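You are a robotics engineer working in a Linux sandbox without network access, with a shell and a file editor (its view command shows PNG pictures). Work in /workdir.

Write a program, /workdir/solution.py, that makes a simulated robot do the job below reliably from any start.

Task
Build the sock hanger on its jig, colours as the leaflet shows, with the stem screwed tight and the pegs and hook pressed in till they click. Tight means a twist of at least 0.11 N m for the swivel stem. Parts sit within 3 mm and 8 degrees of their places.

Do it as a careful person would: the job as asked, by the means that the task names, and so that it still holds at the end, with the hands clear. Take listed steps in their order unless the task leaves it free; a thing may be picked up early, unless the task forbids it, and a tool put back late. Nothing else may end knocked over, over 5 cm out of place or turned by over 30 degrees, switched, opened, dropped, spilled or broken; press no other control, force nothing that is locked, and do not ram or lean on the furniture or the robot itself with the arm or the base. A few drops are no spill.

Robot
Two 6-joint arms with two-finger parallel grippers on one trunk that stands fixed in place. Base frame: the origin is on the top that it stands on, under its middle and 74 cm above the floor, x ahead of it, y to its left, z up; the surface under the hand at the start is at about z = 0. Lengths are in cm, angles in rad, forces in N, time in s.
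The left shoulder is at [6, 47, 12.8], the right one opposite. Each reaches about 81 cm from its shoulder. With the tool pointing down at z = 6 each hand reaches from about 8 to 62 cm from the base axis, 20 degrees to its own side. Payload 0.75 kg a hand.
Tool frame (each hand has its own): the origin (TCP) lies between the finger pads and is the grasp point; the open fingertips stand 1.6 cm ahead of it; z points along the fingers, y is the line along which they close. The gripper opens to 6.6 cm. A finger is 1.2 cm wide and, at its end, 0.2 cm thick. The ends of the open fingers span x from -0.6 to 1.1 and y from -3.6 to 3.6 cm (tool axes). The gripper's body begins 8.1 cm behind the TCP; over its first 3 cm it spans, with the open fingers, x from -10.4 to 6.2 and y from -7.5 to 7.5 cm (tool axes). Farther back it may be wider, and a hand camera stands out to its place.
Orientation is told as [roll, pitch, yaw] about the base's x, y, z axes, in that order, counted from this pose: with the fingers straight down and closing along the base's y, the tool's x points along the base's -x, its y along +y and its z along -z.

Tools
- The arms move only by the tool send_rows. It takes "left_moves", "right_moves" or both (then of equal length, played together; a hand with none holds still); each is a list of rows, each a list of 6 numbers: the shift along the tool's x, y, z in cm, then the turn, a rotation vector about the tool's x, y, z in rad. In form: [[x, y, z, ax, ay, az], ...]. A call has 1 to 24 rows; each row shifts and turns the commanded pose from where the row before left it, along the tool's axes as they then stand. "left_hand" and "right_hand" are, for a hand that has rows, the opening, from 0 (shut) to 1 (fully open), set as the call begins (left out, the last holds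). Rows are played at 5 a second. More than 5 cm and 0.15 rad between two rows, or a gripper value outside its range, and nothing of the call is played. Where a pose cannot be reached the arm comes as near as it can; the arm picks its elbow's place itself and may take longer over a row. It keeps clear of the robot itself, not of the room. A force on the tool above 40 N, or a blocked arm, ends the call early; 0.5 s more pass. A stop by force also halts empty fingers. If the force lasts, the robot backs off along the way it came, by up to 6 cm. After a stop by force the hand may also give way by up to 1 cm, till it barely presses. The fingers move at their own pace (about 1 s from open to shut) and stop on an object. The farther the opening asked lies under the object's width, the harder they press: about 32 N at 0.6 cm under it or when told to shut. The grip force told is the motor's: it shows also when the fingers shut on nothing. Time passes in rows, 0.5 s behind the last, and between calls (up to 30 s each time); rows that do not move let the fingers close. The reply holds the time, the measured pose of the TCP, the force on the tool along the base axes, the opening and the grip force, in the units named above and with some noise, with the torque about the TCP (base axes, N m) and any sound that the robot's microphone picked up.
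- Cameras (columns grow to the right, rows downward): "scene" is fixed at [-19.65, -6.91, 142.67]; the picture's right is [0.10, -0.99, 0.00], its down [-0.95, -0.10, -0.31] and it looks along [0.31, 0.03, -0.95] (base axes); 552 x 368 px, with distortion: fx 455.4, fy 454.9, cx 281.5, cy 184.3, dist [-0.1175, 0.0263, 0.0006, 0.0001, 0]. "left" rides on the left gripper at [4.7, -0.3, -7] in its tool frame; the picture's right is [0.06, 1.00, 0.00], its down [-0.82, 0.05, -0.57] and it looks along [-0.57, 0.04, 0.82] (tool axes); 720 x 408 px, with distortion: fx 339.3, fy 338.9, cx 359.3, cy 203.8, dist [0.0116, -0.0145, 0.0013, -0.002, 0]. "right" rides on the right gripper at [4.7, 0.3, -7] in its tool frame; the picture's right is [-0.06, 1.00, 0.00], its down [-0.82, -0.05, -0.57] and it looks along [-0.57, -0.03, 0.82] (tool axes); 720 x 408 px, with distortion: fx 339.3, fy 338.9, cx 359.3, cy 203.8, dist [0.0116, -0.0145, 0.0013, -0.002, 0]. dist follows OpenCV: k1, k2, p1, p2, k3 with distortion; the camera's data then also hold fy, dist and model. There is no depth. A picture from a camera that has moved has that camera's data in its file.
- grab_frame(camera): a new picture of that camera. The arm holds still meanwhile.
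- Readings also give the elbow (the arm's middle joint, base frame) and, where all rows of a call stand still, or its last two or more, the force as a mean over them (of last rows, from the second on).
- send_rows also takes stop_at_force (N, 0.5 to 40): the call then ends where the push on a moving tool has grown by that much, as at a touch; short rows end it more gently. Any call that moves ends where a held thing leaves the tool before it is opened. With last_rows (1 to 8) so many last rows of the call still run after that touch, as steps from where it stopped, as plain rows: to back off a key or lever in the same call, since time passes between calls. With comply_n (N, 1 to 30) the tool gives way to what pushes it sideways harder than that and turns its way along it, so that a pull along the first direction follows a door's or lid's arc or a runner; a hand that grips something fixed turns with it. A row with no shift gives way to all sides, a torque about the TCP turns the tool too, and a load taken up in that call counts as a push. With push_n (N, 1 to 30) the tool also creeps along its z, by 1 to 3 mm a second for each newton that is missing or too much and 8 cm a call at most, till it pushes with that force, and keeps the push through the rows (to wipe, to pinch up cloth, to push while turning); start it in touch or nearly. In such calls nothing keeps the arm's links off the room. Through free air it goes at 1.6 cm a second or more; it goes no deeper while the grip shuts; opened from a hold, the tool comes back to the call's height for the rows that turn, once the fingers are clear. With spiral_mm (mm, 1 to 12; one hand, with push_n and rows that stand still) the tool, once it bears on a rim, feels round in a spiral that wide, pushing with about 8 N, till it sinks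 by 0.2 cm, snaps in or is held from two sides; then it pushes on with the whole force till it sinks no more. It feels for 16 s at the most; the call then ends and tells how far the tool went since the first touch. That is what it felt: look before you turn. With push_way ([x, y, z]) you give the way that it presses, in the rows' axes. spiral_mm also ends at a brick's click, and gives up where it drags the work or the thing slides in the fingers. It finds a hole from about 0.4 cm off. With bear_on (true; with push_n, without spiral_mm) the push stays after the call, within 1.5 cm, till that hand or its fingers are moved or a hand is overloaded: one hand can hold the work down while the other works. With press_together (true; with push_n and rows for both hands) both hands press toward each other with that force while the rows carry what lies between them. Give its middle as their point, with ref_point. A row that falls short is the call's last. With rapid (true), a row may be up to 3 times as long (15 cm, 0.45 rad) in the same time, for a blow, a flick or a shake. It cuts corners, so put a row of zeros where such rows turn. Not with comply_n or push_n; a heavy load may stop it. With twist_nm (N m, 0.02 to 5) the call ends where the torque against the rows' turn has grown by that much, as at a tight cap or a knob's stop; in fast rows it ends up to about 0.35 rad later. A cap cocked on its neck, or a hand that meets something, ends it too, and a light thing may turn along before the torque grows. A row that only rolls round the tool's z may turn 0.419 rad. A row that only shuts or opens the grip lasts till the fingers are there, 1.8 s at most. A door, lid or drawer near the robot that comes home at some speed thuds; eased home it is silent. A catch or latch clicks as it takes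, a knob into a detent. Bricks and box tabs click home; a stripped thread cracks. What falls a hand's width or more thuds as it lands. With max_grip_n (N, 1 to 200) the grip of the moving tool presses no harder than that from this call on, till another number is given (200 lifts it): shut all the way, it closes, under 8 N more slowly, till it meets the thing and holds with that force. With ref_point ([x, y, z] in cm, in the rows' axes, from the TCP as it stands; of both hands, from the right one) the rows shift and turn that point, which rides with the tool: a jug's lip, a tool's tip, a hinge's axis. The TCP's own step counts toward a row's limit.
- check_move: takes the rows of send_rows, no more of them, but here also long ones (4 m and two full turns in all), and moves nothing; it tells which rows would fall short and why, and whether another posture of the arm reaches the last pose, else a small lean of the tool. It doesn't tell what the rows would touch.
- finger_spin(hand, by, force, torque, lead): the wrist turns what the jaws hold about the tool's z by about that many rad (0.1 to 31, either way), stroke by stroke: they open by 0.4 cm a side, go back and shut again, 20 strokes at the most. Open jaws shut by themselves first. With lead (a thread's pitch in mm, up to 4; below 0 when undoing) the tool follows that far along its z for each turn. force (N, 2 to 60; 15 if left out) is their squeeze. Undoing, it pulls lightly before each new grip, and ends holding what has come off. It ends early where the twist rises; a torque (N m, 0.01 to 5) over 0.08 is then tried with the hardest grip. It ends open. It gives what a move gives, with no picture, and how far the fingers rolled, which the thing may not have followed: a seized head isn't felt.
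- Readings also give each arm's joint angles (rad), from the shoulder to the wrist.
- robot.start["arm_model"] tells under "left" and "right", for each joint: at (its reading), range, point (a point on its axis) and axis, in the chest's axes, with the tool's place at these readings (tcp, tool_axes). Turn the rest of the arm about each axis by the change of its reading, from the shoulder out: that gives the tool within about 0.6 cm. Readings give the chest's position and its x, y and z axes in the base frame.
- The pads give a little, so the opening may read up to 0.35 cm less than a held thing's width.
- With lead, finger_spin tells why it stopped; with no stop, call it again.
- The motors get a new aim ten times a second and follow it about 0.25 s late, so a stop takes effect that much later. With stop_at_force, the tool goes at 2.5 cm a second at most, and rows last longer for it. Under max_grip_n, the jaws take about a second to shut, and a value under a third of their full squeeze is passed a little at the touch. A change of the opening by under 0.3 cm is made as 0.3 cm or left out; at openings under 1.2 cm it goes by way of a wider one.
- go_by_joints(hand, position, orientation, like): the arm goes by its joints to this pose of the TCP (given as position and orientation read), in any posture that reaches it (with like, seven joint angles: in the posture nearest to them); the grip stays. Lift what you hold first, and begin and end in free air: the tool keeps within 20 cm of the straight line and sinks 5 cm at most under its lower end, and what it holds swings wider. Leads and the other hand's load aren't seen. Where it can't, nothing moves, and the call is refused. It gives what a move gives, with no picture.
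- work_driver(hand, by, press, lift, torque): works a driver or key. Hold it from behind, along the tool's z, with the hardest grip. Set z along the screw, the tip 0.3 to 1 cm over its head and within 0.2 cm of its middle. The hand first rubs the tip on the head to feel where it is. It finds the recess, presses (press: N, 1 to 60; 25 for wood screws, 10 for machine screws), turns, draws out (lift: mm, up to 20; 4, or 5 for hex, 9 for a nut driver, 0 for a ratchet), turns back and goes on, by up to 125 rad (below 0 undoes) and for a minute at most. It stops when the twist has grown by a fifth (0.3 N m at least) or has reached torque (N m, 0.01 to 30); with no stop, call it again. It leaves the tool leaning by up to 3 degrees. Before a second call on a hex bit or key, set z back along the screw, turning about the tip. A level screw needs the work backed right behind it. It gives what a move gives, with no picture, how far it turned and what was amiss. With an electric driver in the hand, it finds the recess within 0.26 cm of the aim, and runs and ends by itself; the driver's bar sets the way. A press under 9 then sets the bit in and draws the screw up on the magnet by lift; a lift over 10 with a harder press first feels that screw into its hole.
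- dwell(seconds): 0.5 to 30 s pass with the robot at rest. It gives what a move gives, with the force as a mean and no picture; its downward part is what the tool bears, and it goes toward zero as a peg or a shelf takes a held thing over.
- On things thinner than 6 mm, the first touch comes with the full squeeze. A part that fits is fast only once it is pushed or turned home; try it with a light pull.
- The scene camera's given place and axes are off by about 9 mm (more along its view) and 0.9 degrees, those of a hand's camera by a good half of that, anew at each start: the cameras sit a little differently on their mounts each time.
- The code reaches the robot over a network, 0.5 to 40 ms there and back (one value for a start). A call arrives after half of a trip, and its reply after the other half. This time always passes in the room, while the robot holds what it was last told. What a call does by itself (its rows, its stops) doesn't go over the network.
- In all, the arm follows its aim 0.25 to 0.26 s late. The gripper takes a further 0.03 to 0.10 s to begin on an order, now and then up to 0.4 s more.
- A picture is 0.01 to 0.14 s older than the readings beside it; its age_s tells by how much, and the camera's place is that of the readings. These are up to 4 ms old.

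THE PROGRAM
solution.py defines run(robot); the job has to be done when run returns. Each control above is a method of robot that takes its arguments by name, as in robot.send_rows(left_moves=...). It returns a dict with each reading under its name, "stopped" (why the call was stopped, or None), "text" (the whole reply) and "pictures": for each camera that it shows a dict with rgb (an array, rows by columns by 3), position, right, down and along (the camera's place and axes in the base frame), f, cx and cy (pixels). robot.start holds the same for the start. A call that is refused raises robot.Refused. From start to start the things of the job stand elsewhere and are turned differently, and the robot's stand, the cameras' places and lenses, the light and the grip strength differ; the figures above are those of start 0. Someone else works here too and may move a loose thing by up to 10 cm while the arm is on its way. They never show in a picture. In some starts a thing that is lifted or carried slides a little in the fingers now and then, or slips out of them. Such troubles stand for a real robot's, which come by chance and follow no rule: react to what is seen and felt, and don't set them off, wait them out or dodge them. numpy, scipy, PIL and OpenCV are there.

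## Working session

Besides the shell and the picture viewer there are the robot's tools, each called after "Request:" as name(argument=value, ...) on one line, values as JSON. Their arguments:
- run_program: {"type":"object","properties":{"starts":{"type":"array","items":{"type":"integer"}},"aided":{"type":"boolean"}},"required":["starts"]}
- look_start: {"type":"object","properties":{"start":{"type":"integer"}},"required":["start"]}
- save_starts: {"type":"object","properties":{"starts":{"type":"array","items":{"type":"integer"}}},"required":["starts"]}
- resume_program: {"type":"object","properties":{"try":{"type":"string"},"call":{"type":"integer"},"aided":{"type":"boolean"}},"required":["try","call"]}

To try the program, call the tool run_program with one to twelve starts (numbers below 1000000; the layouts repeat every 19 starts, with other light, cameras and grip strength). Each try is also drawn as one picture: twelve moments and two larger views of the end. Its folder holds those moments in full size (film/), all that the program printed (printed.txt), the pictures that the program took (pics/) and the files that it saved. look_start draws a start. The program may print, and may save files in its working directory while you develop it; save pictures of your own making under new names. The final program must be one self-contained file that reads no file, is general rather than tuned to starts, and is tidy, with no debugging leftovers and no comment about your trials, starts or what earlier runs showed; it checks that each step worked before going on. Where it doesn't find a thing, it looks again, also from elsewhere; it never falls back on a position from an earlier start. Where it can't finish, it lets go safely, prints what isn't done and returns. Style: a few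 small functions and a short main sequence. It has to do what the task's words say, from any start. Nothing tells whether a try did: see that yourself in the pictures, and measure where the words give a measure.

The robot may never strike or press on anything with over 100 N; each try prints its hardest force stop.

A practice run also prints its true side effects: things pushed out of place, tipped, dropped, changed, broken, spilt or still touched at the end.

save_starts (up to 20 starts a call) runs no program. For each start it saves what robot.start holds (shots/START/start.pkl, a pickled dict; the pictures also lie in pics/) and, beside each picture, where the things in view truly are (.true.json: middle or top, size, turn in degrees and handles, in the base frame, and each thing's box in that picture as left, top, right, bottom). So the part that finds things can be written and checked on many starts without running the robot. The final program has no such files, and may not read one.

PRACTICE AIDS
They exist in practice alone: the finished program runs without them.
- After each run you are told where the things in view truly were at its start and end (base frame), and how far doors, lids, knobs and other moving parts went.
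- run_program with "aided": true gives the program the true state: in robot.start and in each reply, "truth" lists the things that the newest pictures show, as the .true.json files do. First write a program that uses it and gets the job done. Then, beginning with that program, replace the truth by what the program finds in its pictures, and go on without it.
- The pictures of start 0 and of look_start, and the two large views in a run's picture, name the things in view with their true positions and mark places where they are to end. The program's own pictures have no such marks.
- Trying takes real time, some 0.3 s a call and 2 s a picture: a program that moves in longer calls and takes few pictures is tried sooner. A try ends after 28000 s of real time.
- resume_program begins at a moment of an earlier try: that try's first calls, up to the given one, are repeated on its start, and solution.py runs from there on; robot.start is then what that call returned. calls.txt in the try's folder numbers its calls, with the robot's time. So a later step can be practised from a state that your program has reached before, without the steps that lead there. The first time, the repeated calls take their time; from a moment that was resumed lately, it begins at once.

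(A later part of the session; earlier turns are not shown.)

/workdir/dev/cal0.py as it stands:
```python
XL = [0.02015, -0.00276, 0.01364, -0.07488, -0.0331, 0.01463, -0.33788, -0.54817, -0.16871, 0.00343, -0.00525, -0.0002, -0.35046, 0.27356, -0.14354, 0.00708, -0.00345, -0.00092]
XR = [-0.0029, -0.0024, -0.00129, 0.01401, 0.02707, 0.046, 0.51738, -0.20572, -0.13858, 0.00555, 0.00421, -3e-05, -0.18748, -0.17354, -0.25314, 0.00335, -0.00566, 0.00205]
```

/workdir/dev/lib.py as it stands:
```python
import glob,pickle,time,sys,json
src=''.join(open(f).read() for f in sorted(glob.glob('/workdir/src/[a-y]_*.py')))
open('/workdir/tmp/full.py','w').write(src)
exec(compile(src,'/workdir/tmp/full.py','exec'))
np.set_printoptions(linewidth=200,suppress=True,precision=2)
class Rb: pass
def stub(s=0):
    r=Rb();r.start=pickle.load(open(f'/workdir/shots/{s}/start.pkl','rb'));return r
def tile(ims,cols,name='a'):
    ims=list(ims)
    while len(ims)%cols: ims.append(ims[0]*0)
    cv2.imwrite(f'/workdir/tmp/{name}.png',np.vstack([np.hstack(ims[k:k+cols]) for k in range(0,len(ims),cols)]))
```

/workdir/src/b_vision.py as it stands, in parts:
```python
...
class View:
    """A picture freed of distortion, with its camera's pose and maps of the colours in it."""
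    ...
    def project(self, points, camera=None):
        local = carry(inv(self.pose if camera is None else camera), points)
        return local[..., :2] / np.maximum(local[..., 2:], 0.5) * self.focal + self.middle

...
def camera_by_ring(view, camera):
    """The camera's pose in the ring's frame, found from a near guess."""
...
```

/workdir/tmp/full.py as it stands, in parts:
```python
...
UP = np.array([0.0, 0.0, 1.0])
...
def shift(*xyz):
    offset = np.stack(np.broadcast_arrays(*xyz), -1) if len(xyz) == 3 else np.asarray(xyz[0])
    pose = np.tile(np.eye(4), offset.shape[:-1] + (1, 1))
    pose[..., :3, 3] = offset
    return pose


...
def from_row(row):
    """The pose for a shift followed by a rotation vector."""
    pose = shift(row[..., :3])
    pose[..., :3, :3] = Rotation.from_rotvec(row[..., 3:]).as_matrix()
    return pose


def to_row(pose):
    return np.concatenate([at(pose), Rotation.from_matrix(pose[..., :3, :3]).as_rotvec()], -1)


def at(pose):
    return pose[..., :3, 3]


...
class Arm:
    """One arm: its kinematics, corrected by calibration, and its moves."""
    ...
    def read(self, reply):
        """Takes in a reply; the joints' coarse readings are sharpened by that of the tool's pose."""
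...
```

```bash
cd /workdir; cat dev/vis0.py; cat dev/calib0.py; cat dev/core.py; cat dev/x.sh; cat dev/e2.py
```

```text
from kin import *
from scipy.optimize import least_squares
from scipy import ndimage as ndi
def cam_of(pic):
    R=np.c_[pic['right'],pic['down'],pic['along']];u,_,v=np.linalg.svd(R);return np.array(pic['position'],float),u@v
def project(pic,c,R,P):
    X=(P-c)@R;x=X[...,0]/X[...,2];y=X[...,1]/X[...,2];k1,k2,p1,p2,k3=pic['dist'];r=x*x+y*y;g=1+r*(k1+r*(k2+r*k3))
    return np.stack([pic['f']*(x*g+2*p1*x*y+p2*(r+2*x*x))+pic['cx'],pic['fy']*(y*g+p1*(r+2*y*y)+2*p2*x*y)+pic['cy']],-1)
def blue(rgb):
    f=rgb.astype(np.float32);return (f[...,2]-f[...,0])/(f.sum(-1)+30)+ (f[...,2]-f[...,1])/(f.sum(-1)+30)
def samp(im,uv): return ndi.map_coordinates(im,[uv[...,1],uv[...,0]],order=1,mode='nearest')
G0=dict(Ro=11.5,Ri=6.0,wo=.37,wi=.335,ws=.445,eo=1.4,ei=.975,hub=1.8,z0=7.6,z1=8.33,ze=8.33)
def eyes(g):
    a=np.arange(8)*np.pi/4;b=a[1::2]
    return np.r_[g['Ri']*np.c_[np.cos(b),np.sin(b)],g['Ro']*np.c_[np.cos(a),np.sin(a)]]
def ring_sdf(xy,g):
    r=np.hypot(xy[...,0],xy[...,1]);de=np.linalg.norm(xy[...,None,:]-eyes(g),axis=-1).min(-1)
    d=np.minimum.reduce([abs(r-g['Ro'])-g['wo'],abs(r-g['Ri'])-g['wi'],np.maximum(abs(xy).min(-1)-g['ws'],r-g['Ro']),de-g['eo'],r-g['hub']])
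    return np.maximum(d,g['ei']-de)
def ring_outline(g,keep=None):
    P=[];N=[];K=[]
    def circ(c,r,s,n,k):
        a=np.arange(n)*2*np.pi/n;u=np.c_[np.cos(a),np.sin(a)];P.append(c+r*u);N.append(s*u);K.append([k]*n)
    for R,w,n,k in((g['Ro'],g['wo'],200,0),(g['Ri'],g['wi'],100,1)):
        circ(0,R+w,1,n,k);circ(0,R-w,-1,n,k)
    for e in eyes(g): circ(e,g['eo'],1,28,2);circ(e,g['ei'],-1,24,3)
    t=np.linspace(-11,11,60)
    for s in(-1,1):
        P.append(np.c_[t,0*t+s*g['ws']]);N.append(np.c_[0*t,0*t+s]);P.append(P[-1][:,::-1]);N.append(N[-1][:,::-1]);K.append([4]*120)
    P=np.vstack(P);N=np.vstack(N);K=np.concatenate(K)
    if keep is None: keep=(ring_sdf(P+.3*N,g)>.2)&(ring_sdf(P-.1*N,g)<0)
    return P[keep],N[keep],K[keep],keep
def ring_sil(g,c,keep=None):
    P,N,K,keep=ring_outline(g,keep)
    facing=((c[:2]-P)*N).sum(1)>0
    z=np.where(facing,g['z0'],np.where((K==2)|(K==3),g['ze'],g['z1']))
    P3=np.c_[P,z];T=np.c_[-N[:,1],N[:,0],0*z];N3=np.c_[N,0*z]
    Q=P3+.25*N3;vis=np.ones(len(P),bool)
    for zz in (g['z0'],8,g['z1']):
        vis&=ring_sdf((Q+(c-Q)*((zz-z)/(c[2]-z))[:,None])[:,:2],g)>.05
    return P3,T,N3,vis,keep,K
def search(F,uv,n,rng):
    s=np.arange(-rng-2,rng+2.01,.5)
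    prof=samp(F,uv[:,None]+s[None,:,None]*n[:,None])
    gr=prof[:,:-8]-prof[:,8:]; s2=s[4:-4]
    k=np.argmax(gr*(1-.3*abs(s2)/rng),1);i=np.arange(len(k))
    w=prof[i[:,None],k[:,None]+np.arange(9)];hi=w[:,0];lo=w[:,-1]
    frac=np.clip((w-lo[:,None])/np.maximum(hi-lo,1e-3)[:,None],0,1)
    off=s2[k]-2+.5*(frac[:,1:]+frac[:,:-1]).sum(1)/2
    H,W=F.shape;e=uv+off[:,None]*n
    good=(hi-lo>.5)&(e[:,0]>3)&(e[:,0]<W-4)&(e[:,1]>3)&(e[:,1]<H-4)
    return e,good
def normals(pic,c,R,P,T,N):
    uv=project(pic,c,R,P);t=project(pic,c,R,P+.01*T)-uv;n=np.c_[t[:,1],-t[:,0]];n/=np.linalg.norm(n,axis=1)[:,None]
    n*=np.sign(((project(pic,c,R,P+.01*N)-uv)*n).sum(1))[:,None]
    return uv,n
def blueness(rgb):
    b=cv2.GaussianBlur(blue(rgb),(0,0),.7);base=np.median(b);top=np.percentile(b,98)
    return np.clip((b-base-.15*(top-base))/(.6*(top-base)),0,1)
def ring_coarse(pic,F,c,R,g=G0):
    st=.25;a=np.arange(-22,22,st);P=np.stack([*np.meshgrid(a,a,indexing='ij'),np.full((len(a),)*2,8.)],-1)
    uv=project(pic,c,R,P).astype(np.float32);im=cv2.remap(F,uv[...,0],uv[...,1],cv2.INTER_LINEAR)*(((P-c)@R)[...,2]>3)
    b=np.arange(-14,14,st);xy=np.stack(np.meshgrid(b,b,indexing='ij'),-1);best=None
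    for sc in(.94,1,1.06):
      for th in (-.07,0,.07):
        T=np.exp(-np.maximum(ring_sdf(xy@rz(th)[:2,:2]/sc,g),0)**2/.2).astype(np.float32);T-=T.mean()
        m=cv2.matchTemplate(im.astype(np.float32),T,cv2.TM_CCORR);k=np.unravel_index(m.argmax(),m.shape)
        if best is None or m.max()>best[0]: best=(m.max(),np.array([a[k[0]]+14,a[k[1]]+14,0]),sc,th)
    _,d,sc,th=best
    c2=rz(-th)@(c-d-[0,0,8])/sc+[0,0,8]
    return c2,rz(-th)@R
def ring_fit(pic,c,R,g=G0):
    F=blueness(pic['rgb']);c,R=ring_coarse(pic,F,c,R,g)
    for rng in(10,8,6,4,3,2,2):
        P,T,N,vis,keep,K=ring_sil(g,c);vis&=((P-c)@R)[:,2]>3
        uv,n=normals(pic,c,R,P,T,N);e,good=search(F,uv,n,rng);m=good&vis
        def f(x): return ((project(pic,c+x[:3],Rot.from_rotvec(x[3:]).as_matrix()@R,P[m])-e[m])*n[m]).sum(1)
        r=least_squares(f,np.zeros(6),loss='cauchy',f_scale=rng/4,x_scale=[1,1,1,.05,.05,.05]);c=c+r.x[:3];R=Rot.from_rotvec(r.x[3:]).as_matrix()@R
    return c,R,dict(m=m,e=e,n=n,keep=keep,res=r.fun,K=K)
import sys; sys.path.insert(0,'dev')
from errfit import *
def model(side,q,x):
    p,R=fk(side,q+x[:6]+x[6:12]*torques(side,q))
    B=Rot.from_rotvec(x[15:18]).as_matrix();s=shoulder(side)
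    return s+B@(p-s)+x[12:15],B@R
def q_of(side,p,R): return ik(side,p,R)
def calib(s,side):
    D=[d for d in data if d['s']==s and d['side']==side]
    mc=np.mean([d['Rt'].T@(d['c0']-d['p']) for d in D],0);mR=Rot.from_matrix([d['Rt'].T@d['R0'] for d in D]).mean().as_matrix()
    def cam(q,x):
        p,R=model(side,q,x);return p+R@(mc+x[18:21]),R@Rot.from_rotvec(x[21:24]).as_matrix()@mR
    pr=np.r_[[.05]*6,[.003]*6,[.3]*3,[.005]*3,[.6]*3,[.01]*3]
    Q=[ik(side,d['c0']-d['R0']@mR.T@mc,d['R0']@mR.T) for d in D]
    def f(x):
        o=[]
        for d,q in zip(D,Q):
            c,R=cam(q,x);o+=[*((c+R[:,2]*20-d['c']-d['ring']-d['R'][:,2]*20)/.03),*(Rot.from_matrix(R@d['R'].T).as_rotvec()/.002)]
        return np.r_[o,x/pr]
    r=least_squares(f,np.zeros(24),x_scale=pr);x=r.x
    return dict(x=x,mc=mc,mR=mR,cam=cam,res=r.fun[:-24].reshape(-1,6).std(0),sd=np.sqrt(np.diag(np.linalg.inv(r.jac.T@r.jac))))
if __name__=='__main__':
  for s in (0,2,5):
    for side in SG:
        c=calib(s,side);x=c['x'];print(s,side,c['mc'],'res',c['res'],'\n  off',np.degrees(x[:6]),'sag',np.degrees(x[6:12]),'base',x[12:15],np.degrees(x[15:18]),'cam',x[18:21],np.degrees(x[21:]))
  print(c['sd'])
import numpy as np, pickle, cv2, contextlib
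from scipy.spatial.transform import Rotation as Rot
np.set_printoptions(linewidth=200,suppress=True,precision=2)
def rx(a): c,s=np.cos(a),np.sin(a); return np.array([[1,0,0],[0,c,-s],[0,s,c]])
def ry(a): c,s=np.cos(a),np.sin(a); return np.array([[c,0,s],[0,1,0],[-s,0,c]])
def rz(a): c,s=np.cos(a),np.sin(a); return np.array([[c,-s,0],[s,c,0],[0,0,1]])
def rv(v): return Rot.from_rotvec(v).as_matrix()
def unit(v): v=np.array(v,float); return v/np.linalg.norm(v)
DOWN=np.diag([-1.,1,-1]);TOOL=ry(np.pi/2);UP=np.array([0,0,1.])
LO=np.array([-3.,-1.75,.4,-2.98,-1.75,-2.98]);HI=np.array([3.,1.17,3.0,2.98,2.15,2.98])
BAND=np.array([.0035,.006,.006,.003,.003,.004])
LOG=[];WATCH=['hanging peg']
def look_at(cam,target,up):
    a=unit(np.array(target,float)-cam);d=-np.array(up,float);d=unit(d-a*(d@a))
    R=np.c_[np.cross(d,a),d,a]@np.array([[0,1,0],[-.8192,0,-.5736],[-.5736,0,.8192]])
    return np.array(cam)-R@[4.7,0,-7],R
class Arm:
    def __init__(s,robot,side,x):
        s.robot,s.side,s.sg=robot,side,(1 if side=='right' else -1)
        s.S=np.array([6,-47.*s.sg,12.8]);s.x=x
        s.read(robot.start);s.aim=s.q.copy();s.way=np.zeros(6)
    def fk(s,q):
        B=rz(s.sg*q[0])@ry(q[1]);C=B@ry(q[2]-np.pi/2);F=C@rx(s.sg*q[3])@ry(q[4])@rx(s.sg*q[5])
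        return s.S+B@[6,0,30]+C@[30,0,0]+F@[20,0,0],F@TOOL
    def ik(s,p,R,flip=False):
        w=np.array(p)-20*R[:,2]-s.S;h=np.arctan2(w[1],w[0]);r=np.hypot(w[0],w[1]);d=min(np.hypot(r,w[2]),60.59);a=np.hypot(6,30)
        q1=np.pi/2-np.arctan2(w[2],r)-np.arccos((a*a+d*d-900)/(2*a*d))-np.arctan(.2)
        q2=np.pi-np.arccos((a*a+900-d*d)/(2*a*30))+np.arctan(.2)
        M=(rz(h)@ry(q1+q2-np.pi/2)).T@R@TOOL.T
        f=-1 if flip else 1
        return np.array([s.sg*h,q1,q2,s.sg*np.arctan2(f*M[1,0],-f*M[2,0]),f*np.arccos(np.clip(M[0,0],-1,1)),s.sg*np.arctan2(f*M[0,1],f*M[0,2])])
    def pose(s,q=None):
        p,R=s.fk((s.q if q is None else q)+s.x[:6]);B=rv(s.x[9:12]);return s.S+B@(p-s.S)+s.x[6:9],B@R
    def solve(s,p,R,flip=None):
        flip=s.q[4]<0 if flip is None else flip
        B=rv(s.x[9:12]);q=s.ik(s.S+B.T@(np.array(p)-s.S-s.x[6:9]),B.T@R,flip)-s.x[:6]
        return q if np.all((q>LO)&(q<HI)) else None
    def read(s,r):
        s.r=r;s.q=s.ik(np.array(r[s.side+'_position']),Rot.from_euler('xyz',r[s.side+'_orientation']).as_matrix()@DOWN,r[s.side+'_joint angles'][5]<0);s.width=r[s.side+'_width']
    def play(s,aims,hand=None,tag='',**kw):
        rows=[];p,R=s.fk(s.aim)
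        for a in aims:
            p2,R2=s.fk(a);rows.append([*(R.T@(p2-p)).tolist(),*Rot.from_matrix(R.T@R2).as_rotvec().tolist()]);p,R=p2,R2
        if hand is not None: kw[s.side+'_hand']=min(hand/6.6,1)
        for i in range(0,len(rows),24):
            s.read(s.robot.send_rows(**{s.side+'_moves':rows[i:i+24]},**kw))
            if s.r['stopped']: break
        s.aim=aims[-1]
        if s.r['stopped'] or 'push_n' in kw: s.aim=s.q.copy();s.way*=0
        s.note(tag)
    def note(s,tag=''):
        r=s.r;p,R=s.pose()
        extra=[l for l in r['text'].split('\n') if not any(l.startswith(k) for k in ('time_s','left_','right_','chest','left joints','right joints'))]
        LOG.append(dict(kind='move',side=s.side,q=s.q,aim=s.aim,r=r))
        print(len(LOG),r['time_s'],s.side,tag,p,'q',s.q[3:],'lag',((s.aim-s.q)*1000).round(),'F',r[s.side+'_wrist_force'],'w',s.width,r[s.side+'_grasp_force'],r['stopped'] or '',extra or '')
    def follow(s,path,hold=1,**kw):
        aims=[];lag=s.aim-s.q-BAND*s.way;q=s.q
        for q2 in path:
            s.way=np.clip(s.way+(q2-q)/.002,-1,1);aims.append(q2+lag+BAND*s.way);q=q2
        s.play(aims+aims[-1:]*hold,**kw)
    def go(s,p,R,flip=False,**kw):
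        q=s.solve(p,R,flip);assert q is not None,('unreachable',p)
        n=1
        while True:
            Q=[s.q+(q-s.q)*i/n for i in range(n+1)];P=[s.fk(x) for x in Q]
            if all(np.linalg.norm(a[0]-b[0])<3.5 and Rot.from_matrix(a[1].T@b[1]).magnitude()<.11 for a,b in zip(P,P[1:])): break
            n+=1
        s.follow(Q[1:],**kw)
    def line(s,p2,R2=None,step=2,**kw):
        p,R=s.pose();R2=R if R2 is None else R2;w=Rot.from_matrix(R.T@R2).as_rotvec();p2=np.array(p2,float)
        n=int(max(np.linalg.norm(p2-p)/step,np.linalg.norm(w)/.11))+1
        Q=[s.solve(p+(p2-p)*i/n,R@rv(w*i/n)) for i in range(1,n+1)];assert all(q is not None for q in Q),('unreachable',p2)
        s.follow(Q,**kw)
    def settle(s,p,R,tol=.08,n=5):
        for _ in range(n):
            p1,R1=s.pose()
            if np.linalg.norm(p1-p)<tol: break
            s.line(p,R,step=.15,tag='settle')
    def grip(s,w,n=1,**kw): s.play([s.aim]*n,hand=w,tag='grip',**kw)
    def snap(s,tag=''):
        r=s.robot.grab_frame(camera=s.side);LOG.append(dict(kind='pic',side=s.side,q=s.q,r=r,tag=tag))
        print(len(LOG),'pic',s.side,tag,[(t['name'],t['centre'],t['tilt'],t['yaw']) for t in r.get('truth',[]) if t['centre'][2]>1.5 and t['name'] in WATCH]);return r
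def frame(z,x):
    z=unit(z);x=np.array(x,float);x=unit(x-z*(x@z));return np.c_[x,np.cross(z,x),z]
def heading(a): return np.array([np.cos(a),np.sin(a),0])
def run(robot):
    with open('out.txt','w') as f,contextlib.redirect_stdout(f):
        try: job(robot,Arm(robot,'left',np.array(XL)),Arm(robot,'right',np.array(XR)))
        finally: pickle.dump(LOG,open('log.pkl','wb'))
#!/bin/sh
cat dev/core.py dev/cal0.py $1 > solution.py
def run(robot):
    log=[];L=Arm(robot,'left',log);Rr=Arm(robot,'right',log)
    rng=np.random.default_rng(1)
    ring=np.array([t['centre'] for t in robot.start['truth'] if t['name']=='hanger ring'][0])
    park={'left':[28,40,30],'right':[28,-40,30]}
    for A in (L,Rr): A.go(park[A.side],rot_of([0,0,0]))
    for A in (L,Rr):
        n=0
        while n<22:
            cam=ring+[rng.uniform(-14,10),-SG[A.side]*rng.uniform(-6,18),rng.uniform(15,28)]
            yaw=rng.uniform(-np.pi,np.pi)
            up=np.array([np.cos(yaw),np.sin(yaw),0])
            p,R=look_at(A.side,cam,ring-up*rng.uniform(2,7),up)
            q=ik(A.side,p,R)
            if not ok(q,.08) or p[2]<18 or R[2,2]>-0.6 or q[4]<0.4: continue
            if (p+R@[-10.4,0,-9])[0]>ring[0]+24 or (p+R@[-10.4,0,-9])[2]<19: continue
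            q0=ik(A.side,A.p,A.R)
            if min(fk(A.side,q0+(q-q0)*t)[0][2] for t in np.linspace(0,1,12))<18 or max(fk(A.side,q0+(q-q0)*t)[0][0] for t in np.linspace(0,1,12))>ring[0]+17: continue
            A.go(p,R,hold=2);A.snap('ring');n+=1
        A.line(A.p+[0,0,3])
        A.go(park[A.side],rot_of([0,0,0]))
    pickle.dump(log,open('log.pkl','wb'))
```

View /workdir/start0/pics/000_scene.png

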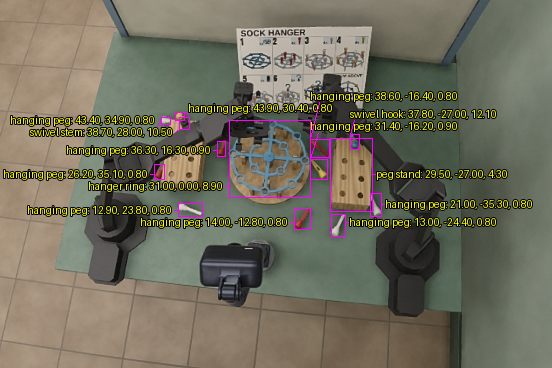

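```bash
cd /workdir; python -c "
import pickle
D=pickle.load(open('tmp/ringfits.pkl','rb'));print(len(D),{k:(getattr(v,'shape',None) or type(v)) for k,v in D[0].items()},D[0]['pic'].keys())
L=pickle.load(open('runs/004_start0/log.pkl','rb'));print(len(L),L[3].keys());
for l in L[:6]: print({k:type(v) for k,v in l.items()})
"; ls runs/004_start0 runs/004_start0/pics | head -30; cat shots/0/pics/*scene*.true.json | head -c 3000
```

```text
132 {'s': <class 'int'>, 'side': <class 'str'>, 'pic': <class 'dict'>, 'c': (3,), 'R': (3, 3), 'ring': (3,), 'inf': <class 'dict'>, 'c0': (3,), 'R0': (3, 3), 'q': (6,), 'qprev': (6,), 'p': (3,), 'Rt': (3, 3), 'qcmd': (6,), 'F': <class 'list'>} dict_keys(['position', 'right', 'down', 'along', 'f', 'cx', 'cy', 'fy', 'dist', 'model', 'age_s'])
94 dict_keys(['kind', 'side', 'p', 'R', 'r', 'tag'])
{'kind': <class 'str'>, 'side': <class 'str'>, 'p': <class 'numpy.ndarray'>, 'R': <class 'numpy.ndarray'>, 'r': <class 'dict'>}
{'kind': <class 'str'>, 'side': <class 'str'>, 'p': <class 'numpy.ndarray'>, 'R': <class 'numpy.ndarray'>, 'r': <class 'dict'>}
{'kind': <class 'str'>, 'side': <class 'str'>, 'p': <class 'numpy.ndarray'>, 'R': <class 'numpy.ndarray'>, 'r': <class 'dict'>}
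{'kind': <class 'str'>, 'side': <class 'str'>, 'p': <class 'numpy.ndarray'>, 'R': <class 'numpy.ndarray'>, 'r': <class 'dict'>, 'tag': <class 'str'>}
{'kind': <class 'str'>, 'side': <class 'str'>, 'p': <class 'numpy.ndarray'>, 'R': <class 'numpy.ndarray'>, 'r': <class 'dict'>}
{'kind': <class 'str'>, 'side': <class 'str'>, 'p': <class 'numpy.ndarray'>, 'R': <class 'numpy.ndarray'>, 'r': <class 'dict'>, 'tag': <class 'str'>}
runs/004_start0:
calls.txt
film
film.png
log.pkl
pics
printed.txt
solution.py

runs/004_start0/pics:
000_left.json
000_left.png
000_right.json
000_right.png
000_scene.json
000_scene.png
005_left.json
005_left.png
008_left.json
008_left.png
010_left.json
010_left.png
012_left.json
012_left.png
015_left.json
015_left.png
017_left.json
017_left.png
021_left.json
021_left.png
{"time_s": 0.0, "things": [{"name": "hanging peg", "centre": [43.4, 34.9, 0.8], "size": [2.4, 2.4, 7.6], "yaw": -92.0, "tilt": 82, "foot_top_z": [-0.9, 2.6], "box": [161, 117, 170, 124]}, {"name": "hanging peg", "centre": [13.0, -24.4, 0.8], "size": [2.4, 2.4, 7.6], "yaw": -22.0, "tilt": 82, "foot_top_z": [-0.9, 2.6], "box": [331, 214, 345, 236]}, {"name": "hanging peg", "centre": [12.9, 23.8, 0.8], "size": [2.4, 2.4, 7.6], "yaw": -103.0, "tilt": 82, "foot_top_z": [-0.9, 2.6], "box": [178, 203, 202, 216]}, {"name": "hanging peg", "centre": [21.0, -35.3, 0.8], "size": [2.4, 2.4, 7.6], "yaw": 23.0, "tilt": 82, "foot_top_z": [-0.9, 2.6], "box": [370, 193, 381, 216]}, {"name": "hanging peg", "centre": [31.4, -16.2, 0.9], "size": [2.4, 2.4, 7.6], "yaw": -49.0, "tilt": 84, "foot_top_z": [-0.9, 2.7], "box": [310, 159, 327, 179]}, {"name": "hanging peg", "centre": [39.8, 18.0, 0.8], "size": [2.4, 2.4, 7.6], "yaw": 131.0, "tilt": 82, "foot_top_z": [-0.9, 2.6]}, {"name": "hanging peg", "centre":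 [42.5, -25.7, 0.8], "size": [2.4, 2.4, 7.6], "yaw": 87.0, "tilt": 82, "foot_top_z": [-0.9, 2.6]}, {"name": "hanging peg", "centre": [43.9, 30.4, 0.8], "size": [2.4, 2.4, 7.6], "yaw": -122.0, "tilt": 82, "foot_top_z": [-0.9, 2.6], "box": [175, 112, 184, 120]}, {"name": "hanging peg", "centre": [26.2, 35.1, 0.8], "size": [2.4, 2.4, 7.6], "yaw": -19.0, "tilt": 82, "foot_top_z": [-0.9, 2.6], "box": [154, 164, 164, 179]}, {"name": "hanging peg", "centre": [38.6, -16.4, 0.8], "size": [2.4, 2.4, 7.6], "yaw": -126.0, "tilt": 82, "foot_top_z": [-0.9, 2.6], "box": [310, 139, 329, 157]}, {"name": "hanging peg", "centre": [36.3, 16.3, 0.9], "size": [2.4, 2.4, 7.6], "yaw": -56.0, "tilt": 82, "foot_top_z": [-1.0, 2.7], "box": [217, 141, 225, 156]}, {"name": "hanging peg", "centre": [14.0, -12.8, 0.8], "size": [2.4, 2.4, 7.6], "yaw": -29.0, "tilt": 82, "foot_top_z": [-0.9, 2.6], "box": [294, 208, 310, 229]}, {"name": "swivel stem", "centre": [38.7, 28.0, 10.5], "size": [2.6, 2.6, 6.2], "yaw": -88.0, "tilt": 0, "foot_top_z": [7.4, 13.6], "box": [179, 117, 189, 129]}, {"name": "swivel hook", "centre": [37.8, -27.0, 12.1], "size": [5.2, 2.2, 9.4], "yaw": -90.0, "tilt": 0, "foot_top_z": [7.4, 16.8], "box": [350, 134, 359, 149]}, {"name": "hanger ring", "centre": [31.0, 0.0, 8.9], "size": [25.9, 25.9, 2.6], "yaw": -90.0, "tilt": 0, "foot_top_z": [7.6, 10.2], "box": [229, 120, 310, 197]}, {"name": "peg stand", "centre": [29.5, -27.0, 4.3], "size": [11.6, 22.0, 8.5], "yaw": -90.0, "tilt": 0, "foot_top_z": [0.0, 8.5], "box": [330, 138, 372, 211]}]}
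```

```bash
cd /workdir; cat > dev/t_ring.py <<'E'
exec(open('dev/lib.py').read())
D=pickle.load(open('tmp/ringfits.pkl','rb'));rng=np.random.default_rng(0);E=[];r=stub()
pics={}
for s in (0,2,5):
    for l in pickle.load(open(f'runs/004_start{s}/log.pkl','rb')):
        if l['kind']=='pic':
            p=l['r']['pictures'][l['side']];pics[(s,tuple(p['position']))]=p
t=time.time()
for d in D[::2]:
    A=Arm(r,d['side']);A.q=d['q'];A.width=6.6
    v=View(pics[(d['s'],tuple(d['pic']['position']))],A);T=shift(d['c']);T[:3,:3]=d['R']
    pv=shift(0,0,norm(at(T)-8*UP))
    G=T@pv@from_row(rng.normal(0,[.25,.25,.7,.04,.04,.02]))@inv(pv)
    C=camera_by_ring(v,G);e=to_row(inv(T@pv)@C@pv);E.append(e);d['C']=C
E=np.array(E)*[10,10,10,1000,1000,1000];print(time.time()-t,E.mean(0),E.std(0),np.abs(E).max(0))
E
python dev/t_ring.py
```

```text
17.582950353622437 [-0.01  0.14 -0.67  0.63 -0.57  0.16] [0.2  0.19 0.58 3.83 3.44 0.87] [ 0.5   0.72  2.7  12.01 13.84  2.4 ]
```

```bash
cd /workdir; cat > dev/t_sheet.py <<'E'
exec(open('dev/lib.py').read())
ims=[]
for s in range(0,12):
    p=stub(s).start['pictures']['scene'];v=View(p)
    x,y=np.meshgrid(np.arange(80,-5,-.25),np.arange(62,-62,-.25),indexing='ij')
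    uv=v.project(np.stack([x,y,0*x+3],-1)).astype(np.float32)
    ims.append(cv2.remap(v.rgb,uv,None,cv2.INTER_LINEAR)[...,::-1])
tile(ims,3)
E
python dev/t_sheet.py
```

```text
(no output)
```

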